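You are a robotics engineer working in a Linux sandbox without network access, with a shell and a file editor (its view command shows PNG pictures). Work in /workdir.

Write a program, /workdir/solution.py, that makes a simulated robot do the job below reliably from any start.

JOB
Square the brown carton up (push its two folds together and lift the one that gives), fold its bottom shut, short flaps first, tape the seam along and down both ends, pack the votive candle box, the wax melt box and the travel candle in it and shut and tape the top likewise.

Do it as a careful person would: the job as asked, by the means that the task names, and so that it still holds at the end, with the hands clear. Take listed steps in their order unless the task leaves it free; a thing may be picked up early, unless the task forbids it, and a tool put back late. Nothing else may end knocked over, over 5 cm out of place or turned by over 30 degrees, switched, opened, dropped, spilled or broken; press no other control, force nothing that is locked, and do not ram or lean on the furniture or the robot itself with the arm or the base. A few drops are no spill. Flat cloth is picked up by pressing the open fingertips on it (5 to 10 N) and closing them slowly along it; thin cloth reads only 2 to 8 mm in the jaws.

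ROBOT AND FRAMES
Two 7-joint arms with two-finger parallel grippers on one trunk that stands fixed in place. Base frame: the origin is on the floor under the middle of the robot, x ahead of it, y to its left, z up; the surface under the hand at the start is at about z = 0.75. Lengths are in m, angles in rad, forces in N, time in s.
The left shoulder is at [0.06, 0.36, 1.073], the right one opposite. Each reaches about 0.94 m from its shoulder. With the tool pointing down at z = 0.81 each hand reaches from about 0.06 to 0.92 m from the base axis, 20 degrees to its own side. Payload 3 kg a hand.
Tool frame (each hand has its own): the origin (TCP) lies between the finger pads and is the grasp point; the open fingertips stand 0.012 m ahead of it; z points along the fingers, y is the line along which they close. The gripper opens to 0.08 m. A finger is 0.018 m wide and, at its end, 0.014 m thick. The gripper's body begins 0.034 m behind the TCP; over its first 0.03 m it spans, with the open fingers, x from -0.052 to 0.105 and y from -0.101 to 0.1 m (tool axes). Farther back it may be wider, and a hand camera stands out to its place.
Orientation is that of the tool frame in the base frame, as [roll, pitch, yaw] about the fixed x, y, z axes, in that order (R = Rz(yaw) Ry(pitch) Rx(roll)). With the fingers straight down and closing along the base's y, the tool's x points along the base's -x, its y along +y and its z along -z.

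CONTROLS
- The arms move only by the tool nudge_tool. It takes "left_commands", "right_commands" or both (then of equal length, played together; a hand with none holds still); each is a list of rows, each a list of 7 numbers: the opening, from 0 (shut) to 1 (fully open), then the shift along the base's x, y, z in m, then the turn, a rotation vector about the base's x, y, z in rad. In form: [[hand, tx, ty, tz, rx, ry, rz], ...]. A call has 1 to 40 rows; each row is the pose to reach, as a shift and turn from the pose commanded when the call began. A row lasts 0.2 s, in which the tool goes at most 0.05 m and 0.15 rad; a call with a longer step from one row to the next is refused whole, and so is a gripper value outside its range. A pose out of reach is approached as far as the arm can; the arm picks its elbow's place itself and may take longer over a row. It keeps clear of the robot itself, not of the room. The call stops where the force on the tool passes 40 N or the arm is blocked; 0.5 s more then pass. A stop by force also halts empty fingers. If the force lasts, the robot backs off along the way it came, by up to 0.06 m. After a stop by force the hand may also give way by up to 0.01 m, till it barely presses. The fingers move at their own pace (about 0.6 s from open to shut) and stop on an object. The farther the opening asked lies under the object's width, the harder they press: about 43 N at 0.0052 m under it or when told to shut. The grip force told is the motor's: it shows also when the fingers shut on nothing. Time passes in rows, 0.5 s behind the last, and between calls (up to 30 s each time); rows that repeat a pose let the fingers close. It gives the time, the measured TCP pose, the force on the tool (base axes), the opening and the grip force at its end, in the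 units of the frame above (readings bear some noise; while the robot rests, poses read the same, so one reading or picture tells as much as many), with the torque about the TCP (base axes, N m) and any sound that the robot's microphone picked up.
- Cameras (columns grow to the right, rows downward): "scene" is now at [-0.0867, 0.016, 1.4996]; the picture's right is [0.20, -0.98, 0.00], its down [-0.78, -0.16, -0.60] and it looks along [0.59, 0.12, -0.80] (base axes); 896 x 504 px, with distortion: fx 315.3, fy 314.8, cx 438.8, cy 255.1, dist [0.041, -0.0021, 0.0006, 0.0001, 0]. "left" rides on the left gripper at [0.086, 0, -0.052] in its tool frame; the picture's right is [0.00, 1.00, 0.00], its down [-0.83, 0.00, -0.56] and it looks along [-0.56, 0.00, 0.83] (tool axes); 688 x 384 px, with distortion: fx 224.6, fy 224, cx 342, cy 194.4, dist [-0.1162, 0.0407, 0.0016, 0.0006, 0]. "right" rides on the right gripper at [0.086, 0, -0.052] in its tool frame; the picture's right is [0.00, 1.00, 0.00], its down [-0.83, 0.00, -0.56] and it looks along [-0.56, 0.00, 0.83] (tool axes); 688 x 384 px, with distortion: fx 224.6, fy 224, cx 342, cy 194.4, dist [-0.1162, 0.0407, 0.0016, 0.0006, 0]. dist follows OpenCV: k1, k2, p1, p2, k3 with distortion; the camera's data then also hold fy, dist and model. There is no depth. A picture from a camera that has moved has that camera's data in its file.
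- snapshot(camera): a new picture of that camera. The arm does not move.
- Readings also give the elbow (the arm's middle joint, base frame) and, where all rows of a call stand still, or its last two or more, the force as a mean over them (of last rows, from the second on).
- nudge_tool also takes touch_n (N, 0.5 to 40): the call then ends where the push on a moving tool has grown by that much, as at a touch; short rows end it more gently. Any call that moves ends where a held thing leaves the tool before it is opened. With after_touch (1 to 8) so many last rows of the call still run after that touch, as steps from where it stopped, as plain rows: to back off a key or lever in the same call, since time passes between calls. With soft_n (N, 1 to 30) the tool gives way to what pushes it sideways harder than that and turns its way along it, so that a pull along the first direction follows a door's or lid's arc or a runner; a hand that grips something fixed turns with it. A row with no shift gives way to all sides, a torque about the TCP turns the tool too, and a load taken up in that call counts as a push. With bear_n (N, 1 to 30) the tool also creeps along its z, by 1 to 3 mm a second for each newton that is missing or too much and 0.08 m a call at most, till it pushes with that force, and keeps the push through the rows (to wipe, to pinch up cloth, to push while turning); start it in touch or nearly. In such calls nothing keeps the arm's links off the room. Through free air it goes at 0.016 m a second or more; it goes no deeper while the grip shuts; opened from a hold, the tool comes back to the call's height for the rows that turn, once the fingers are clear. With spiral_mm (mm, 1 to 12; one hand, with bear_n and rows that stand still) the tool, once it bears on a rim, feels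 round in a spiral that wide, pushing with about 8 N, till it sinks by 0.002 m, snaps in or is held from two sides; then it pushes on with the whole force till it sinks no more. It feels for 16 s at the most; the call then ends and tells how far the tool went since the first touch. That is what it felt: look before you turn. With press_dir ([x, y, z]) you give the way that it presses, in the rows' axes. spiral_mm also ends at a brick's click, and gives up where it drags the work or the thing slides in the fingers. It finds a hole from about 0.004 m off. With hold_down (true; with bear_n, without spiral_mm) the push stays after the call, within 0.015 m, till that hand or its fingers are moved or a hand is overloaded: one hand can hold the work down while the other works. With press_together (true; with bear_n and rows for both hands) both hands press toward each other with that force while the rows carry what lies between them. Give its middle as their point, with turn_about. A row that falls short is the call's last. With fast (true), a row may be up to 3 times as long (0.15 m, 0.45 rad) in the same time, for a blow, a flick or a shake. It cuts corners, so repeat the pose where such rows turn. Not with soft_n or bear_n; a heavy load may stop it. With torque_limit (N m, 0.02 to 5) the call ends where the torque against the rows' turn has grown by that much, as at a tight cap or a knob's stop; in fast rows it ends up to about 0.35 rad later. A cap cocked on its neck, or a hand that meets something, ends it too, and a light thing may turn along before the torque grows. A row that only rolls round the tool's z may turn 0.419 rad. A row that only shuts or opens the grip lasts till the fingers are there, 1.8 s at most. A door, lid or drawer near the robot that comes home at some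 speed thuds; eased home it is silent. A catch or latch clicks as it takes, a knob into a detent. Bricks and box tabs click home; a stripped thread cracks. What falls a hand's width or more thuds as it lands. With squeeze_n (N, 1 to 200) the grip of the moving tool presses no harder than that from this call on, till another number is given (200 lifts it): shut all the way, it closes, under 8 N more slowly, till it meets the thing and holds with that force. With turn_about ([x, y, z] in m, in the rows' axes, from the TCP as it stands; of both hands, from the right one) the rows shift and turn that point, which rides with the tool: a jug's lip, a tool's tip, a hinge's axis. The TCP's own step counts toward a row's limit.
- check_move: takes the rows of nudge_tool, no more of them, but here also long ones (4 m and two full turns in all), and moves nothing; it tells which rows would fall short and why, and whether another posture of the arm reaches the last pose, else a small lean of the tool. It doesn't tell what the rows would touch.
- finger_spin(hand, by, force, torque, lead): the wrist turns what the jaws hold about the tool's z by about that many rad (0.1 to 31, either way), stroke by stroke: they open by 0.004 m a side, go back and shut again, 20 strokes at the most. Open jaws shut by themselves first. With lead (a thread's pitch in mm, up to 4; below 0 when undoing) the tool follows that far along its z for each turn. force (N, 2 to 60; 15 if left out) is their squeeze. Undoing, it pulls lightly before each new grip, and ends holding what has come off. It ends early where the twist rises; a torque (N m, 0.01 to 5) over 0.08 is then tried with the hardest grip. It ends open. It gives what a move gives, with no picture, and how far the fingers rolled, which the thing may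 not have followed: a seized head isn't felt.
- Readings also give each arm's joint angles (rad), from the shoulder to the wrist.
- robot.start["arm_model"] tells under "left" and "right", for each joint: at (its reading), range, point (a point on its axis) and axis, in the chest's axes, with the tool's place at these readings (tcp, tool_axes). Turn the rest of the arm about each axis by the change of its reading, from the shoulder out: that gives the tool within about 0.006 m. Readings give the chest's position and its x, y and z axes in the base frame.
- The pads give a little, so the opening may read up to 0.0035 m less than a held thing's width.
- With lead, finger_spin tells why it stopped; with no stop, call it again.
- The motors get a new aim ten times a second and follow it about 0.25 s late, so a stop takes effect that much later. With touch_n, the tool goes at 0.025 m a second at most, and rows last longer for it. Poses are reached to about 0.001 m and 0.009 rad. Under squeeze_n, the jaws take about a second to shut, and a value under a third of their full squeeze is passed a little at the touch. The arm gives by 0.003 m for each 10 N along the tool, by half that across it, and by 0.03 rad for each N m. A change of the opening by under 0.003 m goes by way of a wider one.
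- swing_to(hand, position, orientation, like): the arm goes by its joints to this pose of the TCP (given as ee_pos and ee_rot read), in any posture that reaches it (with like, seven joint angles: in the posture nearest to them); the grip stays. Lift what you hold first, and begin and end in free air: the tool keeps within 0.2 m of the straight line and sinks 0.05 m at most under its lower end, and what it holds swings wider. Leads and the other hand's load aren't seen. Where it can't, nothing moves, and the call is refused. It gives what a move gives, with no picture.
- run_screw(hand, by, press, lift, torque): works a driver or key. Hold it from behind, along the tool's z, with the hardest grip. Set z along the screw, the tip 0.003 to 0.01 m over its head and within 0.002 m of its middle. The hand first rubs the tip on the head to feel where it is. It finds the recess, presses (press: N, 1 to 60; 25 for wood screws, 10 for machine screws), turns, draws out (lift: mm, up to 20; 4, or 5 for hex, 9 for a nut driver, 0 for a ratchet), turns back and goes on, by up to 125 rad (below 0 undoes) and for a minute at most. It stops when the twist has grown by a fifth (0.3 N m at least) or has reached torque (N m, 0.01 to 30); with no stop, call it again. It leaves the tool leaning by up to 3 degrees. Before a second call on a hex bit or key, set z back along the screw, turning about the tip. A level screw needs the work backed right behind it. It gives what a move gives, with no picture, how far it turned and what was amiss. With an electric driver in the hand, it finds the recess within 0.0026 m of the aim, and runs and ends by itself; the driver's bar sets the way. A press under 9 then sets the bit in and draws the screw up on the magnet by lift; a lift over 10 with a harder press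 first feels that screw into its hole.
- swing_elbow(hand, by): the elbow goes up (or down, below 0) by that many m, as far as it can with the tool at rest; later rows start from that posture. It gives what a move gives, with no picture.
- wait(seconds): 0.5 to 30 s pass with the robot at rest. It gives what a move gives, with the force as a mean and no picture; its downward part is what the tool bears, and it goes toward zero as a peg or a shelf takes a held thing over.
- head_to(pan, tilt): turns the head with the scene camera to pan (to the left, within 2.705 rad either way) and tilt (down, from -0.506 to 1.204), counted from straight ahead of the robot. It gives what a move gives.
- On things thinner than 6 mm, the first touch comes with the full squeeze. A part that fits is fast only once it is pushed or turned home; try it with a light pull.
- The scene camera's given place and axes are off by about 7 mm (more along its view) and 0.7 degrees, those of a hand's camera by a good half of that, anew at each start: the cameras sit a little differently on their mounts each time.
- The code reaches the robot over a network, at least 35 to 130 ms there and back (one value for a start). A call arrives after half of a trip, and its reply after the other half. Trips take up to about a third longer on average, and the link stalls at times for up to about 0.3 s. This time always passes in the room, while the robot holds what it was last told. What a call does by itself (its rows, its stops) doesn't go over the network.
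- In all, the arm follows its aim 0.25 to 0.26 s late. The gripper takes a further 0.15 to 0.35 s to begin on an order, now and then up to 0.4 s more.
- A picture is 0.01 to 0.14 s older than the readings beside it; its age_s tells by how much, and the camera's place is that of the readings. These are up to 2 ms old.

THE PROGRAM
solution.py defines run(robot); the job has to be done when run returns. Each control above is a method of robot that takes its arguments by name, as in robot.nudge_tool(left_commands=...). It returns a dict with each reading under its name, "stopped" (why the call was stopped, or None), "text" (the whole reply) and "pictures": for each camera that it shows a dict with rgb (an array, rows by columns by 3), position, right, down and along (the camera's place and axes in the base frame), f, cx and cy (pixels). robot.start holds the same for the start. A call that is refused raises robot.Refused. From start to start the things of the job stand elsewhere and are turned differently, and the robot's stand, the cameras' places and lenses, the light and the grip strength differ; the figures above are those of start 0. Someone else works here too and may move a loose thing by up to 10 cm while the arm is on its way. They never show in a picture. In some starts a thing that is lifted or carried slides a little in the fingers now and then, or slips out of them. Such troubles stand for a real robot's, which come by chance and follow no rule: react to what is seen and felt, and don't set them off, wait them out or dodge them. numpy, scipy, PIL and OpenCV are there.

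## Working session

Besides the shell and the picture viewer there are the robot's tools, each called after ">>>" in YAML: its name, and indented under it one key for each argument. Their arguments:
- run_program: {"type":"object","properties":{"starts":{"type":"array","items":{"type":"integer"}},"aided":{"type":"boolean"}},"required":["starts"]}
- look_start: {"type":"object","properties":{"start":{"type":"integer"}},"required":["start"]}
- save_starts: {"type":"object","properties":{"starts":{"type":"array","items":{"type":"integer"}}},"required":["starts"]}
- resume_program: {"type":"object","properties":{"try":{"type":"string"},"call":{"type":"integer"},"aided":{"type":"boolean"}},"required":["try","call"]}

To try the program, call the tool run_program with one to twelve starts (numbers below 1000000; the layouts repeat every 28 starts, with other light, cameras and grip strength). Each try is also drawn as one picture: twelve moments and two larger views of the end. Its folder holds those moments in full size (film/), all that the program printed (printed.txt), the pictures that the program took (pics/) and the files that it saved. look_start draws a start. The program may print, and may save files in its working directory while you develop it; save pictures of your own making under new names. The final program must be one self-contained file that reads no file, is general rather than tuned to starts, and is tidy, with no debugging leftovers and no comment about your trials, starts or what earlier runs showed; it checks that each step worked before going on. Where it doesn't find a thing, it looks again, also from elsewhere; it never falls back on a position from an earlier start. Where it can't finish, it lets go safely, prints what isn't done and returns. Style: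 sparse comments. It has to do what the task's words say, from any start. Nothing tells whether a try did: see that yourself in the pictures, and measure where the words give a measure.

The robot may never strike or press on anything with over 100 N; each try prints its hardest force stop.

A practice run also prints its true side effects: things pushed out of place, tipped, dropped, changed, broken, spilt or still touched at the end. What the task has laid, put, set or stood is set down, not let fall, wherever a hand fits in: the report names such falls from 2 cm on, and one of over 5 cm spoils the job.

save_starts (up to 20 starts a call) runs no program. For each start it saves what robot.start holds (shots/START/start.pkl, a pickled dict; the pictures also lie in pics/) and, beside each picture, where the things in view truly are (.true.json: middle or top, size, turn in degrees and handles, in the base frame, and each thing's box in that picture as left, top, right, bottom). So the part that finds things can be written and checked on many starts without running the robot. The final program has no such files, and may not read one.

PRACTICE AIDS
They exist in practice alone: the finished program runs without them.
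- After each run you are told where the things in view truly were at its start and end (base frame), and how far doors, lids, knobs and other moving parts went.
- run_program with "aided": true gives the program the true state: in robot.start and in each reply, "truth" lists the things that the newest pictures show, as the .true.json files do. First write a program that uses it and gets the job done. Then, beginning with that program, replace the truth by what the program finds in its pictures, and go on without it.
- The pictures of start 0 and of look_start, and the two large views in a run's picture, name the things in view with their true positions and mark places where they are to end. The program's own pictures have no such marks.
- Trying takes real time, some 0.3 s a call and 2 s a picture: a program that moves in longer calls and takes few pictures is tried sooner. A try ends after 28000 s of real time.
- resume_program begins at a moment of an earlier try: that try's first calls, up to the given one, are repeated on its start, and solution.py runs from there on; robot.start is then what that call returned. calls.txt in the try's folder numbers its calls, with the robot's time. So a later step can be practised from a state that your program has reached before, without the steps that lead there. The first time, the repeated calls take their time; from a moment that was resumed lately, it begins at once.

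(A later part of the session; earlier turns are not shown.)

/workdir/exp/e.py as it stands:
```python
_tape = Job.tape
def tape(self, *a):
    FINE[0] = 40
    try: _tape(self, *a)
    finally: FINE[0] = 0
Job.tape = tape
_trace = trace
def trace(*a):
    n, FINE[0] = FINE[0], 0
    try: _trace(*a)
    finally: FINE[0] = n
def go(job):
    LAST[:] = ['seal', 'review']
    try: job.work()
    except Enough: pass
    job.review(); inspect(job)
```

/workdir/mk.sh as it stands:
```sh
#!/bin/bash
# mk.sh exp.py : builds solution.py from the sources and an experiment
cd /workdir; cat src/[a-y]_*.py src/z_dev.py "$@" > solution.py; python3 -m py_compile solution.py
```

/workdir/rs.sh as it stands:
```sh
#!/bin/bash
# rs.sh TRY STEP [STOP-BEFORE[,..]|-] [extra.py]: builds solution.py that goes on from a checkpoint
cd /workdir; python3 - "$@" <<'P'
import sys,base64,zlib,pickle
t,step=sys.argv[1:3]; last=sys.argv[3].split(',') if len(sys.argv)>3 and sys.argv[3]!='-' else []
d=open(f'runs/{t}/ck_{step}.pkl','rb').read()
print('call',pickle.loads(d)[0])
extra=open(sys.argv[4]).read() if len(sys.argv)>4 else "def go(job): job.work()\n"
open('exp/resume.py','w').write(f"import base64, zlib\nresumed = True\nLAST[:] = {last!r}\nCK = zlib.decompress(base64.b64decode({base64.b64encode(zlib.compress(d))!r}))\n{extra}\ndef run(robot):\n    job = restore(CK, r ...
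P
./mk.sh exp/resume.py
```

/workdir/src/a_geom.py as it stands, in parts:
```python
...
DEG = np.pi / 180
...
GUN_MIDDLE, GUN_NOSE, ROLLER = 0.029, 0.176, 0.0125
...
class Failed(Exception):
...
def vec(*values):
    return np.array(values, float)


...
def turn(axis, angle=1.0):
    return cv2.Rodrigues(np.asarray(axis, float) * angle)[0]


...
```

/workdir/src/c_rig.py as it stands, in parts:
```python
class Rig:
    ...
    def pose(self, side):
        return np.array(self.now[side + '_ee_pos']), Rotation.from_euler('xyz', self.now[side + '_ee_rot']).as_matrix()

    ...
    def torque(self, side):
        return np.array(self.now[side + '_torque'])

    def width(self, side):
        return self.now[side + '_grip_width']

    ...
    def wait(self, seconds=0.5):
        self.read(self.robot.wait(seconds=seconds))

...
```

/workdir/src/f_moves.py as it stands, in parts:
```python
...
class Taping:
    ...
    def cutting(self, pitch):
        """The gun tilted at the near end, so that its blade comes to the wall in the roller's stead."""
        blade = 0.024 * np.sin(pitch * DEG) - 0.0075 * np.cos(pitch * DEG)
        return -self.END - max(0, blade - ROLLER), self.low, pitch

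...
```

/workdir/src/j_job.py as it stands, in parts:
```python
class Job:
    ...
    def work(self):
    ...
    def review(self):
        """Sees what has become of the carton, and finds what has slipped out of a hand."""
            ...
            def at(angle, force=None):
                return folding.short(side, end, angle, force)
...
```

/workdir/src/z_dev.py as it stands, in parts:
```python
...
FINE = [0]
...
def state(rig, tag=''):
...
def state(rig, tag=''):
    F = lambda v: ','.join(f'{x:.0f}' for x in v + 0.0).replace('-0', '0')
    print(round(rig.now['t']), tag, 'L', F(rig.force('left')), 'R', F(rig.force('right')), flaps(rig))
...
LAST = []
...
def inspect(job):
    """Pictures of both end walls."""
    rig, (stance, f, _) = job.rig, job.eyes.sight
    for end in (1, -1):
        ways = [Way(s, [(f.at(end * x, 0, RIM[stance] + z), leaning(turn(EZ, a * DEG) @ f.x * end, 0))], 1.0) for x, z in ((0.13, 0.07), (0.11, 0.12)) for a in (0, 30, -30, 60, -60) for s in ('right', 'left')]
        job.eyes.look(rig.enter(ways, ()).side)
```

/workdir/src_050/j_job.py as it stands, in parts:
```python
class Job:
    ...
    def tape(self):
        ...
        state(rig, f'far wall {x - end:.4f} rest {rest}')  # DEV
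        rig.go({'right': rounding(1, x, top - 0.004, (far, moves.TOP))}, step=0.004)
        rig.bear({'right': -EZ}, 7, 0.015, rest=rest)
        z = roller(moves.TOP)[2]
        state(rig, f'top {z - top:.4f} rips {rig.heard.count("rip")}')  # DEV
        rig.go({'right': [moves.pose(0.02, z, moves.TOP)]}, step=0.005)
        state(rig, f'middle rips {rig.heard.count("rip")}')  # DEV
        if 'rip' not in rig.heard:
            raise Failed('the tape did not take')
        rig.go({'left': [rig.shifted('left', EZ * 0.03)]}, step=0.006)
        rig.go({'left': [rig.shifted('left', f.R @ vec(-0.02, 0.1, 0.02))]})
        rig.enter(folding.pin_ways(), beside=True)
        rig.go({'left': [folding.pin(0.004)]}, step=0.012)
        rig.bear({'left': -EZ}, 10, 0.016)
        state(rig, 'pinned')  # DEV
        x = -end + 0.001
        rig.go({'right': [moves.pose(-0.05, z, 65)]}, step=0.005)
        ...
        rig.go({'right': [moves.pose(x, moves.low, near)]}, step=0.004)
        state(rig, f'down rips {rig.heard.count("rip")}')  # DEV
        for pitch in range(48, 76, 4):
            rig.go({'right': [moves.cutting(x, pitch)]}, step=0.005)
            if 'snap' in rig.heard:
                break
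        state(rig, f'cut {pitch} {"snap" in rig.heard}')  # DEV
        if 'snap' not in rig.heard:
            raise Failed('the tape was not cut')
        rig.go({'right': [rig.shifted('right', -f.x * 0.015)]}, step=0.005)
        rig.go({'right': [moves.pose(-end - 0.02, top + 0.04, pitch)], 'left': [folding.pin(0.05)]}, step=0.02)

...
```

```bash
cd /workdir && cat src/h_eyes.py && sed -n 1,200p src/e_things.py
```

```text
STANCE_SIZES = {'flat': (0.1185, FOLD, 0.013), 'tube': (0.1185, 0.104, 0.148), 'inverted': (0.106, 0.076, 0.238),
                'side': (0.1185, 0.076, 0.207), 'upright': (0.106, 0.076, 0.17)}


def carton_block(sight):
    x, y, z = STANCE_SIZES[sight.stance]
    if sight.stance in RIM:
        y = max(y, HALF_WIDE - FLAP * np.sin(min(sight.flaps[:2]) * DEG))
        z -= FLAP * (1 - np.cos(np.clip(min(sight.flaps), 0, 90) * DEG))
    return Block(sight.frame, both(x), both(y), (0, z))


class Eyes:
    """Keeps track of where the things are, and tells the rig what stands in the room."""

    def __init__(self, rig):
        self.rig, self.cameras = rig, {name: Camera(name) for name in ('scene', *SIDES)}
        self.models = {'tape gun': GUN, **{name: goods_model(name) for name in GOODS}}
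        self.at, self.views, self.leaflets, self.panels = {}, [], [], []
        self.table = self.places = self.sight = self.carton = self.alarm = None

    def view(self, name, picture=None, loads=True):
        rig, balls = self.rig, []
        for side in SIDES:
            at, radius = rig.body(Way(side, None, rig.width(side) / 0.08, None, rig.load[side] * loads), rig.joints(side))
            balls += list(zip(at, radius))[(len(LINKS) + len(HAND)) * (side == name):]
        if picture is None:
            reply = rig.robot.snapshot(camera=name)
            note_snap(rig, reply)  # DEV
            picture = reply['pictures'][name]
        return View(self.cameras[name], picture, balls)

    def look(self, *names):
        self.views = [self.view(name) for name in names or self.cameras]
        return self.views

    def look_at(self, f):
        f = Frame(*f.o[:2], np.clip(wrap(f.yaw, np.pi / 2), -0.3, 0.3))
        first, second = sorted(SIDES, key=lambda side: OUT[side] * f.local(self.rig.aimed[side][0])[1])
        for side in first, second:
            with suppress(Unreachable):
                self.rig.enter(look_ways(f, side), (), beside=side == second)
        return self.look()

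    def note(self, name, frame):
        self.at[name], self.rig.room[name] = frame, blocks_of(name, frame)
        note_thing(self.rig, name, frame)  # DEV

    def lose(self, name, side):
        """A thing that has left a hand is to be sought under it."""
        self.at[name] = Frame(*self.rig.aimed[side][0][:2], self.at[name].yaw)

    def note_carton(self, sight, values=()):
        self.sight, self.carton, self.rig.room['carton'] = sight, sight.frame, [carton_block(sight)]
        self.panels = carton_model(sight.stance, sight.flaps).placed([*self.carton.o[:2], self.carton.yaw, *values])
        if sight.stance != 'flat':
            self.panels[:1] = self.panels[0][[[0, 1, 2, 3], [4, 5, 6, 7], [0, 1, 4, 5], [2, 3, 6, 7]]]

    def seek(self, name, views, places):
        """Looks for the gun or one of the goods among some places."""
        model = self.models[name]
        yaws = np.arange(0, 360, 12) if name == 'tape gun' else np.arange(0, 180, 20 if 'box' in name else 180)
        frame, mark = find(views, model, places, yaws * DEG)
        if mark > 0.4:
            fit = Fit(views, [model], [frame])
            note_fit(name, fit, mark)  # DEV
            if fit.found > 0.3 and fit.count > 12:
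                return fit.frame

    def find_again(self, name, views):
        """Finds a thing where it was, or near by."""
        last = self.at[name]
        fit = Fit(views, [self.models[name]], [last])
        note_fit(name, fit)  # DEV
        if fit.found > 0.55 and fit.agree > 0.75 and fit.count > 20:
            return fit.frame
        return self.seek(name, views, grid(last, both(0.14), both(0.14), 0.012))

    def locate(self, name, views=None, sides=SIDES):
        """Finds a thing anew, from other places if need be, and tells how far it is from where it was thought to be."""
        last = self.at.get(name)
        views = views or self.views
        frame = (last and self.find_again(name, views)) or self.seek(name, views, self.places)
        for spot in self.lookouts(last):
            if frame:
                break
            frame = self.seek(name, self.look_over(spot, sides), self.places)
        if not frame:
            raise Failed(f'the {name} is nowhere to be seen')
        self.note(name, frame if not last or name == 'tape gun' else frame.facing(last.yaw, np.pi if 'box' in name else 1e-6))
        return self.at[name].off(last, 0.04) if last else 1.0

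    def lookouts(self, last):
        spots = [self.table.moved(x, y) for x, y in ((0.2, -0.2), (0.38, -0.25), (0.2, -0.5), (0.2, -0.8), (0.38, -0.75))]
        return [last] + sorted(spots, key=lambda spot: np.linalg.norm(spot.o - last.o)) if last else spots

    def look_over(self, spot, sides=SIDES):
        """Pictures of a spot from the hand that reaches it better, and from the head."""
        def ways(side):
            toward = unit((self.rig.arm[side].points[1] - spot.o) * [1, 1, 0])
            return [Way(side, [(spot.o + toward * back + EZ * height, leaning(turn(EZ, by * DEG) @ toward, 0))], self.rig.grip[side])
                    for back, height in ((0.05, 0.3), (0.15, 0.33), (-0.04, 0.33)) for by in (0, 50, -50)]
        free = [side for side in sides[::1 if spot.o[1] > 0 else -1] if not self.rig.load[side]]
        try:
            return self.look(self.rig.enter([way for side in free for way in ways(side)], (), len(sides) < 2).side, 'scene')
        except Unreachable:
            return self.look()

    def note_leaflets(self, views):
        self.leaflets = find_leaflets(views, self.table)
        self.rig.room['leaflets'] = [block for frame in self.leaflets for block in blocks_of('leaflet', frame)]

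    def survey(self):
        """Finds the table and all that is on it, and sets the cameras right against each other."""
        first = [self.view(name, picture) for name, picture in self.rig.robot.start['pictures'].items()]
        self.table = find_table(first)
        self.rig.room['walls'] = blocks_of('walls', self.table)
        self.note_leaflets(first)
        self.places = grid(self.table, (0.02, 0.66), (-1.3, -0.03), 0.015)
        flat, mark = find_flat(first, self.places)
        middle = flat if mark > 0.4 else self.table.moved(0.22, -0.5)
        views = self.look_at(Frame(min(middle.o[0], 0.6), np.clip(middle.o[1], -0.3, 0.15), 0))
        flat, mark = find_flat(views, self.places)
        for spot in self.lookouts(None):
            if mark < 0.4:
                views = views + self.look_over(spot)
                flat, mark = find_flat(views, self.places)
        if mark < 0.4:
            raise Failed('the flat carton is nowhere to be seen')
        found = {name: self.seek(name, views, self.places) or self.seek(name, first, self.places) for name in self.models}
        found = {name: frame for name, frame in found.items() if frame}
        fit = Fit(first + views, [FLAT, *map(self.models.get, found)], [flat, *found.values()], list(self.cameras.values()), (16, 10, 6, 4))
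        note_fit('all', fit)  # DEV
        for name, state in zip(found, fit.states[1:]):
            self.note(name, Frame(*state))
        self.note_carton(Sight('flat', fit.frame.moved(yaw=np.pi * (slot_side(views, fit.frame) < 0))))
        note_box(self.rig, 'flat', self.carton, [])  # DEV
        self.note_leaflets(first + views)
        for name in self.models:
            if name not in found:
                self.locate(name)
        known = [corners_of(block) for name, blocks in self.rig.room.items() if name != 'walls' for block in blocks]
        self.rig.room['clutter'] = find_clutter(first + views, self.table, known)
        note_room(self)  # DEV

    def fit_carton(self, views, guess):
        model = carton_model(guess.stance, guess.flaps)
        fit = Fit(views, [model], [guess.frame])
        if fit.found < (0.6 if model is FLAT else 0.3) or fit.agree < 0.72:
            places = grid(guess.frame, both(0.14), both(0.14), 0.012)
            if model is FLAT:
                starts = [find_flat(views, places)[0].facing(guess.frame.yaw)]
            else:
                starts = [find(views, model, places, [guess.frame.yaw + by * DEG])[0] for by in (0, -20, 20, -45, 45)]
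            fit = max([fit] + [Fit(views, [model], [start]) for start in starts], key=lambda fit: fit.count)
        note_fit(guess.stance, fit)  # DEV
        return fit

    def see_carton(self, guesses, misses=0):
        """Finds the carton anew, as the one of the guesses that fits best, and notices what else has been moved."""
        self.rig.room['carton'] = [carton_block(guess) for guess in guesses]
        views = self.look_at(guesses[0].frame.moved(*0.06 * bool(misses) * vec(-np.sin(2 * misses), np.cos(2 * misses))))
        fit, guess = max(((self.fit_carton(views, guess), guess) for guess in guesses), key=lambda pair: pair[0].count * pair[0].agree)
        if fit.found < 0.25 or fit.agree < 0.6:
            raise Failed('the carton does not stand as it should')
        self.note_carton(Sight(guess.stance, fit.frame, tuple(fit.values[1:5] / DEG) or guess.flaps), fit.values)
        note_box(self.rig, guess.stance, self.carton, fit.values)  # DEV
        for name, model in self.models.items():
            last = self.at.get(name)
            if name in self.rig.room and vacant(views, model.placed([*last.o[:2], last.yaw]), 0.003) > 0.4:
                self.locate(name, views)

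    def see_shut(self, guesses):
        """Measures the carton while the left hand holds it shut."""
        views = self.look('scene', 'right')
        fits = [Fit(views, [carton_model(guess.stance, guess.flaps)], [guess.frame]) for guess in guesses]
        for fit in fits: note_fit('shut', fit); print('   ', fit.frame, fit.doubt, (fit.values[:5] / DEG).round())  # DEV
        if max(fit.count for fit in fits) > 1.2 * fits[0].count + 10:
            raise Failed('the flaps are not shut')
        if fits[0].agree > 0.7 and fits[0].doubt[:2].max() < 0.002:
            self.note_carton(guesses[0]._replace(frame=fits[0].frame), fits[0].values)
        else:
            self.note_carton(guesses[0])
        note_box(self.rig, guesses[0].stance, self.carton, fits[0].values)  # DEV

    def check_carton(self, *cameras):
        """A last look before the hands close in; it sounds the alarm once for each place."""
        if not (self.alarm and self.alarm.off(self.carton) < 0.006):
            share = vacant(self.look('scene', *cameras), self.panels, 0.006)
            print(f'  vacant {share:.3f}')  # DEV
            if share > 0.03:
                self.alarm = self.carton
                raise Failed('the carton has been moved')

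    def gun_in_hand(self):
        """How deep the gun lies between the pads and how it is turned there; None if the hand's camera cannot tell."""
        view, tool = self.view('right', loads=False), self.rig.pose('right')
        fit = max((Fit([view], [held_gun_model(tool, pivot * DEG)], [HOME], reaches=(24, 12, 6, 4)) for pivot in (0, 7, -5)), key=lambda fit: fit.count)
        print('  held', (fit.values[:3] * 1000).round(1), (fit.values[3:] / DEG).round(1), fit.count, round(fit.agree, 2))  # DEV
        return fit.values[2:4] if fit.count > 45 and fit.agree > 0.65 else None


def box(xs, ys, zs):
    return np.array([(x, y, z) for x in xs for y in ys for z in zs], float)


def drum(x, y, radius, zs):
    return np.array([(x + radius * np.cos(a), y + radius * np.sin(a), z) for a in np.arange(20) * np.pi / 10 for z in zs])


def flat_parts():
    """The flat carton's walls and flaps; the fold that stays is at +y, the bottom flaps are at -x."""
    def panel(half, *ends):
        return np.vstack([box(both(half), (y,), (z - CARD / 2, z + CARD / 2)) for y, z in ends])
    return [part for long, short, end in ((0.048, 0.048, FOLD), (0.1183, 0.1145, FOLD - 0.003)) for part in (
        panel(long, (end, 0.002), (-0.03, 0.002)), panel(short, (-0.03, 0.002), (-end, 0.002)),
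        panel(short, (end, 0.006), (0.03, 0.0105)), panel(long, (0.03, 0.0105), (-end, 0.0105)))]


def gun_parts(butt=-0.1225):
    """The red handle and hub of the tape gun lying on its side, from the place where it is held."""
    section = [(y * (0.0065 + 0.0045 * np.cos(a)), GUN_MIDDLE + z * (0.0103 + 0.0045 * np.sin(a)))
               for y in (-1, 1) for z in (-1, 1) for a in (0, np.pi / 4, np.pi / 2)]
    return [np.array([(x, y, z) for x in (butt, 0.0047) for y, z in section]), drum(0.0646, 0.0266, 0.0383, (0.053,))]


# How the carton may stand: the turn from upright, and whether the lower flaps are shut.
STANCES = {'tube': (turn(EY, -np.pi / 2) @ turn(EZ, np.pi / 2), False), 'inverted': (np.eye(3), False),
           'side': (turn(EY, np.pi / 2), True), 'upright': (np.eye(3), True)}


def carton_parts(stance, shear, *angles):
    """The squared carton: its walls and its upper flaps (left, right, far, near), then the lower ones."""
    R, shut = STANCES[stance]
    parts = [box(both(HALF_LONG + CARD / 2), both(HALF_WIDE + CARD / 2), (-TALL / 2 - shut * CARD / 2, TALL / 2 - CARD / 2))]
    hinges = [(EY, HALF_WIDE, 0.099, TALL / 2), (-EY, HALF_WIDE, 0.099, TALL / 2),
              (EX, HALF_LONG, 0.067, TALL / 2 - CARD), (-EX, HALF_LONG, 0.067, TALL / 2 - CARD)]
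    for k, angle in enumerate(angles):
        (out, half, width, height), up = hinges[k % 4], EZ if k < 4 else -EZ
        axes = [up * np.cos(angle) - out * np.sin(angle), np.cross(up, out), up * np.sin(angle) + out * np.cos(angle)]
        parts.append(out * half + up * height + box((0, FLAP), both(width), both(CARD / 2)) @ axes)
    parts = [(part + np.outer(part[:, 1], EX * np.tan(shear))) @ R.T for part in parts]
    lift = {'tube': HALF_WIDE + CARD / 2, 'side': HALF_LONG + CARD / 2}.get(stance, RIM.get(stance, 0) - TALL / 2)
    return [part + EZ * lift for part in parts]


def carton_model(stance, flaps):
    if stance == 'flat':
        return FLAT
    lower = [] if STANCES[stance][1] else [0] * 4
    values, spread = [0, *flaps] + lower, [3, 8, 8, 8, 8] + [2] * len(lower)
    return Model(lambda *v: carton_parts(stance, *v), 'carton', 'table', np.multiply(values, DEG), np.multiply(spread, DEG))


FLAT = Model(flat_parts, 'card', 'table')
GUN = Model(gun_parts, 'red')
GOODS = {'votive candle box': ('green', (0.09, 0.046, 0.04)), 'wax melt box': ('purple', (0.085, 0.05, 0.028)),
         'travel candle': ('blue', (0.056, 0.056, 0.04))}


def held_gun_model(tool, pivot):
    """The gun's handle before the hand's camera: where the hand is on it (x, y, z) and how it is turned there (y, z)."""
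    def parts(x, y, z, pitch, yaw):
        R = tool[1] @ DOWN @ turn(vec(0, -pitch, -yaw))
        return [tool[0] - HOME.o + (gun_parts(-0.075)[0] - vec(x, y, GUN_MIDDLE + z)) @ R.T]
    model = Model(parts, 'red', None, (0, 0, 0, pivot, 0), (0.006, 0.003, 0.003, 0.15, 0.02))
    model.play = (1e-6,) * 3
    return model


def goods_model(name):
    colour, (long, wide, tall) = GOODS[name]
    return Model(lambda: [drum(0, 0, wide / 2, (0, tall)) if long == wide else box(both(long / 2), both(wide / 2), (0, tall))], colour)


def find_table(views):
    """The table's front left corner, with x along its depth."""
    cells = grid(Frame(0, 0, 0), (0.1, 1.4), (-0.9, 1.0), 0.005)
    seen = np.array([view.shows('table', cells) for view in views])
    green = ((seen > 0).sum(0) > 0.4 * np.abs(seen).sum(0)).reshape(-1, len(np.unique(cells[:, 0])))
    green = cells[ndimage.binary_opening(green, iterations=3).ravel()]
    if len(green) < 3000:
        raise Failed('the table is not in view')

    def sharpness(yaw):
        depth = green @ turn(EZ, yaw)[:, 0]
        return np.maximum(0, 0.03 - np.abs(depth - np.percentile(depth, 0.1))).sum()

    yaw = max(np.arange(-65, 65, 0.5) * DEG, key=sharpness)
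    local = green @ turn(EZ, yaw)
    return Frame(*(turn(EZ, yaw) @ vec(np.percentile(local[:, 0], 0.3) - 0.002, np.percentile(local[:, 1], 99.9) + 0.005, 0))[:2], yaw)


def find_leaflets(views, table):
    """The standing leaflets, by the middle of their front foot."""
    ys = np.linspace(-0.2, 0.2, 14)
    face = np.array([(0.364 * z, y, z) for y in ys for z in (0.006, 0.012)] + [(0.364 * z, y, z) for y in both(0.203) for z in (0.03, 0.06, 0.09)])
    around = np.array([(-0.01, y, 0) for y in ys] + [(x, y, 0) for y in both(0.222) for x in (-0.005, 0.005, 0.015)])
    clues, found = [('white', face, 1), ('white', around, -1)], []
    places, yaws = grid(table, (0.2, 0.66), (-1.5, -0.15), 0.01), table.yaw + np.arange(-16, 17, 2) * DEG
    marks = search(views, clues, places, yaws)
    while marks.max() > 0.33 and len(found) < 3:
        k, i = np.unravel_index(np.argmax(marks), marks.shape)
        rough = Frame(*places[i, :2], yaws[k])
        found.append(best_place(views, clues, grid(rough, both(0.012), both(0.03), 0.003), rough.yaw + np.arange(-3, 4) * DEG)[0])
        found[-1].mark = marks.max()  # DEV
        marks[:, np.abs(rough.local(places)[:, 1]) < 0.4] = 0
    return found


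def find_flat(views, places):
    ring = np.array([(x, y, 0) for x in both(0.13) for y in np.linspace(-0.16, 0.16, 8)] + [(x, y, 0) for y in both(0.182) for x in np.linspace(-0.11, 0.11, 6)])
    inner = np.array([(x, y, 0.01) for x in np.linspace(-0.105, 0.105, 6) for y in np.linspace(-0.157, 0.157, 8)])
    return best_place(views, [('card', inner, 1), ('card', ring, -0.5)], places, np.arange(-90, 90, 6) * DEG)


def slot_side(views, frame):
    """Positive if the dark slots between the flaps lie toward the frame's +y."""
    def darkest(view, y):
        points = np.array([[frame.at(x, y + dy, 0.011) for x in (-0.1, -0.085, -0.07, 0.07, 0.085, 0.1)] for dy in np.linspace(-0.012, 0.012, 17)])
        at = view.project(points)[0]
        light = view.pick(view.tone[..., 2], at)
        return ((np.median(light, 0) - light.min(0)) * view.pick(view.clear, at).all(0)).mean()
    return sum(darkest(view, 0.03) - darkest(view, -0.03) for view in views)


def find(views, model, places, yaws):
    return best_place(views, [(model.inside, model.sample(), 1)], places, yaws)


def find_clutter(views, table, known):
    """Blocks over the parts of the table that something covers which is none of the known parts."""
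    step, xs, ys = 0.01, (0.02, 0.68), (-1.5, -0.03)
    cells = grid(table, xs, ys, step)
    free, covered = np.zeros(len(cells), bool), np.zeros(len(cells), bool)
    for view in views:
        seen, explained = view.shows('table', cells), view.cover(known)
        free |= seen > 0
        covered |= (seen < 0) & (view.pick(cv2.dilate(explained, np.ones((11, 11))), view.project(cells)[0]) == 0)
    taken = (covered & ~free).reshape(-1, int(round((xs[1] - xs[0]) / step)) + 1)
    labels = ndimage.label(ndimage.binary_opening(taken, np.ones((4, 4))))[0]
    return [Block(table, xs[0] + step * vec(cols.start - 1, cols.stop), ys[0] + step * vec(rows.start - 1, rows.stop), (0, 0.12))
            for rows, cols in ndimage.find_objects(labels)]


def blocks_of(name, frame):
    if name in GOODS:
        long, wide, tall = GOODS[name][1]
        return [Block(frame, both(long / 2), both(wide / 2), (0, tall))]
    if name == 'tape gun':
        return [Block(frame, (-0.127, 0.023), (-0.012, 0.03), (0, 0.045)), Block(frame, (0.011, 0.119), (-0.027, 0.081), (0, 0.056)),
                Block(frame, (0.013, 0.181), (-0.045, 0), (0, 0.058))]
    if name == 'leaflet':
        return [Block(frame, (0, 0.193), both(0.21), (0, 0.265), 0.364)]
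    return [Block(frame, (-1, 1), (-0.005, 1), (-1, 2)), Block(frame, (-1, 1), (-0.082, 1), (0.205, 0.27)), Block(frame, (0.7, 2), (-3, 1), (-1, 2))]


def corners_of(block):
    low, high = block.middle - block.half, block.middle + block.half
    corners = box(*zip(low, high))
    corners[:, 0] -= np.sign(corners[:, 0] - block.middle[0]) * block.taper * corners[:, 2]
    return block.frame.o + corners @ block.frame.R.T
```

```bash
cd /workdir && cat > src/i_roll.py <<'E'


class Rolling:
    """Guides the gun's roller over the carton by feel. Tape sticks only where it is pressed firmly, and on the end walls
    that pries a weak grip open; so there the hand is twisted about its grip, which leaves the gun where it is."""

    FAR, TOP, NEAR = vec(-1, 0), vec(0, -1), vec(1, 0)

    def __init__(self, rig, moves, far, near):
        rig.wait()
        self.rig, self.moves, self.far, self.near = rig, moves, far, near
        self.end, self.top, self.low = moves.END, moves.top + ROLLER, moves.low
        self.shift, self.twist, self.point = vec(0, 0), 0.0, (0, 0, far)
        self.rest, self.width, rig.heard = self.load(), rig.width('right'), ''

    def go(self, *points, step=0.004):
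        self.point, twist = points[-1], turn(self.moves.f.y, self.twist * DEG)
        poses = [self.moves.pose(*self.shift + (x, z), pitch) for x, z, pitch in points]
        self.rig.go({'right': [(p, twist @ R) for p, R in poses]}, step, 12 * step)
        self.note()  # DEV

    def note(self):  # DEV
        if FINE[0]: state(self.rig, f'   {np.round(np.multiply(self.point, (1000, 1000, 1)))} {(self.shift * 1000).round(1)} tw{self.twist:.1f} N{self.felt(self.FAR):.1f},{self.felt(self.TOP):.1f} w{(self.rig.width("right") - self.width) * 1000:.1f} r{self.rig.heard.count("rip")}')  # DEV

    def load(self):
        """Force along the seam, force upward and torque, less the torque of the gun's weight."""
        f, pitch = self.moves.f, self.point[2] * DEG
        return vec(*(self.rig.force('right') @ f.R)[::2], self.rig.torque('right') @ f.y - 0.21 * np.cos(pitch) - 0.09 * np.sin(pitch))

    def felt(self, way):
        """How hard the roller presses one way; the torque is the finer reading."""
        x, z = (self.moves.f.at(self.point[0], 0, self.point[1]) - self.moves.pose(*self.point)[0]) @ self.moves.f.R[:, ::2]
        return -way @ np.linalg.lstsq([[1, 0], [0, 1], [20 * z, -20 * x]], (self.load() - self.rest) * (1, 1, 20), rcond=None)[0]

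    def adjust(self, way, force, give):
        """Shifts the path by the force that is missing; tells if there is enough."""
        missing = force - self.felt(way)
        self.shift += way * np.clip(missing * give, -0.002, 0.003)
        return missing < 0.2 * force

    def meet(self, way, force, give):
        for _ in range(14):
            if self.adjust(way, force, give):
                return
            self.go(self.point)
        raise Failed('the roller did not meet the carton')

    def roll_on_wall(self, way, force, heights):
        x, _, pitch = self.point
        for z in heights:
            self.go((x, z, pitch))
            while self.felt(way) < force and abs(self.twist) < 17:
                self.twist -= way[0] * (2.5 if self.rig.width('right') > self.width + 0.0004 else 1.0)
                self.go(self.point)
        self.twist = 0.0
        self.go(self.point)

    def up_far_end(self):
        end, top, pitch = self.end, self.top, self.far
        for force in 4.7, 5.2, 5.7:
            self.shift[:] = 0.012, 0
            self.go((end, top - 0.02, pitch), (end, self.low, pitch), step=0.015)
            self.meet(self.FAR, 2.0, 0.0015)
            self.roll_on_wall(self.FAR, force, np.linspace(self.low, top - 0.017, 6))
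            if 'rip' in self.rig.heard:
                break
        else:
            raise Failed('the tape did not take')
        self.shift[0] += 0.003
        self.go((end, top - 0.004, pitch), (end - 0.006, top + 0.004, pitch), (end - 0.02, top + 0.005, self.moves.TOP + 3), (end - 0.02, top + 0.002, self.moves.TOP + 3))
        self.meet(self.TOP, 7.0, 0.0003)

    def along(self, *xs):
        for x in xs:
            self.go((x, self.top + 0.002, np.interp(x, [-0.1, -0.085, 0.02], [60, 70, self.moves.TOP])))
            self.adjust(self.TOP, 7.0, 0.0003)

    def down_near_end(self):
        end, top, pitch = self.end, self.top, self.near
        self.shift[1] += 0.004
        self.go((0.013 - end, top + 0.002, pitch + 4), (0.002 - end, top - 0.002, pitch + 2), (-0.004 - end, top - 0.012, pitch), (-end, top - 0.022, pitch), step=0.006)
        self.meet(self.NEAR, 2.0, 0.0012)
        self.roll_on_wall(self.NEAR, 5.0, np.linspace(top - 0.022, self.low, 5))

    def cut(self):
        for pitch in range(48, 80, 4):
            self.go(self.moves.cutting(pitch), step=0.005)
            if 'snap' in self.rig.heard:
                self.go((self.point[0] - 0.018, self.low, pitch), step=0.005)
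                return self.go((-self.end - 0.02, self.top + 0.04, pitch), step=0.02)
        raise Failed('the tape was not cut')
E
./rs.sh 057_start9 10seal - exp/e.py
```

```text
call 109
```

>>> resume_program:
  try: "057_start9"
  call: 109
  aided: true

```text
start 9: the program ran to its end; ended at 312 s after 53 calls; force stops 0; side effects: none; picture: runs/064_start9/film.png
truly, at the start (base frame, m): brown carton middle [0.44, 0.16, 0.752], turned -90.0 degrees; votive candle box middle [0.43, 0.395, 0.77], turned 58.0 degrees; brown carton inside top [0.398, 0.16, 0.823], turned -90.0 degrees; wax melt box middle [0.338, 0.453, 0.764], turned 93.0 degrees; travel candle middle [0.626, 0.402, 0.77], turned 110.0 degrees; brown carton back wall middle [0.44, 0.02, 0.761], turned to 178.0 degrees (shut 90.0, open 0.0); brown carton back top flap middle [0.524, 0.02, 0.761], turned to 0.0 degrees (shut 90.0, open 0.0); brown carton front top flap middle [0.524, 0.16, 0.752], turned to 0.0 degrees (shut 90.0, open 0.0); brown carton left wall middle [0.44, 0.19, 0.758], turned to 2.0 degrees (shut 90.0, open 0.0); brown carton left top flap middle [0.52, 0.19, 0.758], turned to 0.0 degrees (shut 90.0, open 0.0); brown carton back bottom flap middle [0.356, 0.02, 0.761], turned to 0.0 degrees (shut 90.0, open 0.0); brown carton front bottom flap middle [0.356, 0.16, 0.752], turned to 0.0 degrees (shut 90.0, open 0.0); brown carton left bottom flap middle [0.36, 0.19, 0.758], turned to 0.0 degrees (shut 90.0, open 0.0); carton leaflet middle [0.769, 0.09, 0.883], turned -90.0 degrees; red tape gun middle [0.459, -0.213, 0.779], turned 5.0 degrees
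truly, at the end (base frame, m): brown carton middle [0.466, 0.034, 0.869], turned -2.0 degrees; votive candle box middle [0.43, 0.395, 0.77], turned 58.0 degrees; brown carton inside top [0.468, 0.105, 0.911], turned -2.0 degrees; wax melt box middle [0.338, 0.453, 0.764], turned 93.0 degrees; travel candle middle [0.626, 0.402, 0.77], turned 110.0 degrees; brown carton left bottom flap middle [0.405, 0.106, 0.914], turned to 88.5 degrees (shut 90.0, open 0.0); brown carton left wall middle [0.369, 0.109, 0.869], turned to 87.7 degrees (shut 90.0, open 0.0); brown carton front bottom flap middle [0.467, 0.062, 0.939], turned to 52.5 degrees (shut 90.0, open 0.0); brown carton back bottom flap middle [0.475, 0.149, 0.939], turned to 52.6 degrees (shut 90.0, open 0.0); brown carton back wall middle [0.476, 0.177, 0.869], turned to 92.3 degrees (shut 90.0, open 0.0); brown carton left top flap middle [0.369, 0.109, 0.789], turned to 0.0 degrees (shut 90.0, open 0.0); brown carton right bottom flap middle [0.537, 0.105, 0.914], turned to 88.5 degrees (shut 90.0, open 0.0); brown carton front top flap middle [0.466, 0.034, 0.785], turned to 0.6 degrees (shut 90.0, open 0.0); brown carton back top flap middle [0.476, 0.176, 0.785], turned to 1.6 degrees (shut 90.0, open 0.0); brown carton right wall middle [0.573, 0.102, 0.869], turned to 87.7 degrees (shut 90.0, open 0.0); red tape gun middle [0.41, -0.281, 0.779], turned 7.0 degrees
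truly, parts that move: brown carton back wall turns from 90 (shut) to 0 (open) degrees: 178 at the start, 92.3 to 178 on the way, 92.3 at the end; brown carton back top flap turns from 90 (shut) to 0 (open) degrees: 0 at the start, 0 to 2.1 on the way, 1.6 at the end; brown carton front top flap turns from 90 (shut) to 0 (open) degrees: 0 at the start, -0.2 to 1.7 on the way, 0.6 at the end; brown carton left wall turns from 90 (shut) to 0 (open) degrees: 2 at the start, 2 to 87.7 on the way, 87.7 at the end; brown carton left top flap turns from 90 (shut) to 0 (open) degrees: 0 at the start, 0 to 0 on the way, 0 at the end; brown carton back bottom flap turns from 90 (shut) to 0 (open) degrees: 0 at the start, -1 to 90.3 on the way, 52.6 at the end; brown carton front bottom flap turns from 90 (shut) to 0 (open) degrees: 0 at the start, -0.7 to 90.4 on the way, 52.5 at the end; brown carton left bottom flap turns from 90 (shut) to 0 (open) degrees: 0 at the start, 0 to 91.6 on the way, 88.5 at the end
  TEXT 289 ['heard: thud']
  STOP 288.7 stopped in row 14 (right hand): the held thing left the tool; the commanded pose is now the measured one [('right', array([-0.1
Trouble in seal: stopped in row 14 (right hand): the held thing left the tool; the commanded pose is now the measured one
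UNDONE shutting and taping the bottom, packing the votive candle box, packing the wax melt box, packing the travel candle, shutting and taping the top, putting the tape gun back
```

```bash
cd /workdir && tail -25 runs/064_start9/log.txt; grep -n "left the tool" -r runs/*/log.txt | cut -c1-150; cat runs/064_start9/calls.txt | tail -32 | cut -c1-160
```

```text
== 10seal call 109 t 215
  vacant 0.001
222 held L -1,1,5 R 0,-1,0 Bl91 Br91 sq87 @2,-0,-0.7
233 right 45 L 0,0,4 R 0,-1,6 Bf45 Bl91 Br91 sq87 @3,-0,-0.7
244 right shut L 0,0,1 R -3,0,9 B= sq87 @1,-0,-0.2
256 left 62 L 4,-2,6 R -1,2,9 B= Bk61 sq87 @1,0,-0.2
263 seam held L -6,0,19 R 0,0,0 B= sq87 @4,1,-1.0
    (0.4730, 0.1024, -0.3) [0.001  0.0015 0.0249] [ 1. 90. 90. 90. 90.]
    (0.4713, 0.1035, 1.3) [0.0038 0.0016 0.0317] [ 0. 45. 45. 50. 50.]
    (0.4713, 0.1035, 1.3) [0.0038 0.0016 0.0317] [ 0. -1. 45. 50. 50.]
263 SEE inverted (0.4730, 0.1024, -0.3) err -2,0,-1.7 v 1 90 90 90 90 [shut n60 a0.82 f0.33; shut n64 a0.84 f0.44; shut n64 a0.84 f0.45] B= sq87
272 SEE tape (0.4325, -0.2324, 5.3) err -0,-0,0.3 [tape n225 a0.99 f0.95]
  held [-2.2 -0.9 -0.5] [-1.1 -0.6] 61 0.79
284 gun 0.0221 20.2 L -3,0,17 R 0,0,-4 B= sq87 @2,0,-0.9
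  TEXT 289 ['heard: thud']
  STOP 288.7 stopped in row 14 (right hand): the held thing left the tool; the commanded pose is now the measured one [('right', array([-0.1624, -0.2942, -0.0007]))]
Trouble in seal: stopped in row 14 (right hand): the held thing left the tool; the commanded pose is now the measured one
  RETRY 289 seal:1975 bring_gun:1985 enter:455 arrives:453 glide:488 go:362 
== 11review call 152 t 292
298 SEE inverted (0.4709, 0.1057, -1.6) err -0,0,0.4 v 3 54 54 51 50 [inve n290 a0.87 f0.60; inve n244 a0.82 f0.51; inve n235 a0.72 f0.46] Bf52 Bk53 Bl88 Br88 sq88
298 SEE tape (0.3835, -0.3026, 7.0) err -1,-1,0.0 [tape n5 a0.33 f0.04; tape n125 a0.96 f0.95 m0.77]
== 12end call 162 t 312
runs/050_start8/log.txt:61:  STOP 336.9 stopped in row 8 (right hand): the held thing left the tool; the commanded pose is now the measured one [('rig
runs/057_start30/log.txt:57:  SWING right 2.04 stopped (right hand): the held thing left the tool; the commanded pose is now the measured one
runs/064_start9/log.txt:16:  STOP 288.7 stopped in row 14 (right hand): the held thing left the tool; the commanded pose is now the measured one [('ri
runs/064_start9/log.txt:17:Trouble in seal: stopped in row 14 (right hand): the held thing left the tool; the commanded pose is now the measured one
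131 261.4 s nudge_tool
132 263.2 s nudge_tool
133 263.3 s snapshot
134 263.5 s snapshot
135 267.5 s nudge_tool
136 270.8 s swing_to
137 271.6 s nudge_tool
138 271.7 s snapshot
139 271.9 s snapshot
140 273.4 s nudge_tool
141 275.4 s nudge_tool
142 276.4 s nudge_tool
143 277.6 s nudge_tool
144 277.7 s snapshot
145 283.4 s nudge_tool
146 284.5 s wait
147 288.7 s nudge_tool
148 288.8 s snapshot
149 289.0 s snapshot
150 289.1 s snapshot
151 290.3 s wait
152 292.3 s nudge_tool
153 294.3 s nudge_tool
154 297.7 s nudge_tool
155 297.8 s snapshot
156 298.0 s snapshot
157 298.1 s snapshot
158 303.5 s nudge_tool
159 303.6 s snapshot
160 306.3 s nudge_tool
161 311.7 s nudge_tool
162 311.8 s snapshot
```

```bash
cd /workdir && cat > exp/e.py <<'E'
_tape = Job.tape
def tape(self, *a):
    FINE[0] = 40
    LAST[:] = ['review']
    try: _tape(self, *a)
    finally: FINE[0] = 0
Job.tape = tape
_trace = trace
def trace(*a):
    n, FINE[0] = FINE[0], 0
    try: _trace(*a)
    finally: FINE[0] = n
def go(job):
    try: job.work()
    except Enough: pass
    job.review(); inspect(job)
E
./rs.sh 057_start9 10seal - exp/e.py
```

```text
call 109
```

>>> resume_program:
  try: "057_start9"
  call: 109
  aided: true

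```text
start 9: the program ran to its end; ended at 422 s after 126 calls; force stops 0; side effects: none; picture: runs/065_start9/film.png
truly, at the start (base frame, m): brown carton middle [0.44, 0.16, 0.752], turned -90.0 degrees; votive candle box middle [0.43, 0.395, 0.77], turned 58.0 degrees; brown carton inside top [0.398, 0.16, 0.823], turned -90.0 degrees; wax melt box middle [0.338, 0.453, 0.764], turned 93.0 degrees; travel candle middle [0.626, 0.402, 0.77], turned 110.0 degrees; brown carton back wall middle [0.44, 0.02, 0.761], turned to 178.0 degrees (shut 90.0, open 0.0); brown carton back top flap middle [0.524, 0.02, 0.761], turned to 0.0 degrees (shut 90.0, open 0.0); brown carton front top flap middle [0.524, 0.16, 0.752], turned to 0.0 degrees (shut 90.0, open 0.0); brown carton left wall middle [0.44, 0.19, 0.758], turned to 2.0 degrees (shut 90.0, open 0.0); brown carton left top flap middle [0.52, 0.19, 0.758], turned to 0.0 degrees (shut 90.0, open 0.0); brown carton back bottom flap middle [0.356, 0.02, 0.761], turned to 0.0 degrees (shut 90.0, open 0.0); brown carton front bottom flap middle [0.356, 0.16, 0.752], turned to 0.0 degrees (shut 90.0, open 0.0); brown carton left bottom flap middle [0.36, 0.19, 0.758], turned to 0.0 degrees (shut 90.0, open 0.0); carton leaflet middle [0.769, 0.09, 0.883], turned -90.0 degrees; red tape gun middle [0.459, -0.213, 0.779], turned 5.0 degrees
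truly, at the end (base frame, m): brown carton middle [0.489, 0.032, 0.869], turned 6.0 degrees; votive candle box middle [0.43, 0.395, 0.77], turned 58.0 degrees; brown carton inside top [0.482, 0.103, 0.911], turned 6.0 degrees; wax melt box middle [0.338, 0.453, 0.764], turned 93.0 degrees; travel candle middle [0.626, 0.402, 0.77], turned 110.0 degrees; brown carton left bottom flap middle [0.419, 0.095, 0.913], turned to 89.9 degrees (shut 90.0, open 0.0); brown carton left wall middle [0.383, 0.092, 0.869], turned to 87.3 degrees (shut 90.0, open 0.0); brown carton front bottom flap middle [0.485, 0.067, 0.917], turned to 90.2 degrees (shut 90.0, open 0.0); brown carton back bottom flap middle [0.484, 0.139, 0.917], turned to 90.2 degrees (shut 90.0, open 0.0); brown carton back wall middle [0.48, 0.175, 0.869], turned to 92.7 degrees (shut 90.0, open 0.0); brown carton left top flap middle [0.383, 0.092, 0.789], turned to 0.0 degrees (shut 90.0, open 0.0); brown carton front top flap middle [0.489, 0.032, 0.785], turned to 0.7 degrees (shut 90.0, open 0.0); brown carton back top flap middle [0.48, 0.175, 0.785], turned to 0.1 degrees (shut 90.0, open 0.0); brown carton right wall middle [0.586, 0.114, 0.869], turned to 87.3 degrees (shut 90.0, open 0.0); red tape gun middle [0.462, -0.212, 0.779], turned 5.0 degrees; carton leaflet middle [0.769, 0.09, 0.883], turned -90.0 degrees
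truly, parts that move: brown carton back wall turns from 90 (shut) to 0 (open) degrees: 178 at the start, 92.5 to 178 on the way, 92.7 at the end; brown carton back top flap turns from 90 (shut) to 0 (open) degrees: 0 at the start, -0.5 to 2 on the way, 0.1 at the end; brown carton front top flap turns from 90 (shut) to 0 (open) degrees: 0 at the start, -0.2 to 2 on the way, 0.7 at the end; brown carton left wall turns from 90 (shut) to 0 (open) degrees: 2 at the start, 2 to 87.5 on the way, 87.3 at the end; brown carton left top flap turns from 90 (shut) to 0 (open) degrees: 0 at the start, 0 to 0 on the way, 0 at the end; brown carton back bottom flap turns from 90 (shut) to 0 (open) degrees: 0 at the start, -0.7 to 90.3 on the way, 90.2 at the end; brown carton front bottom flap turns from 90 (shut) to 0 (open) degrees: 0 at the start, -0.7 to 90.4 on the way, 90.2 at the end; brown carton left bottom flap turns from 90 (shut) to 0 (open) degrees: 0 at the start, 0 to 91.6 on the way, 89.9 at the end
Trouble in seal: the tape was not cut
UNDONE shutting and taping the bottom, packing the votive candle box, packing the wax melt box, packing the travel candle, shutting and taping the top
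```

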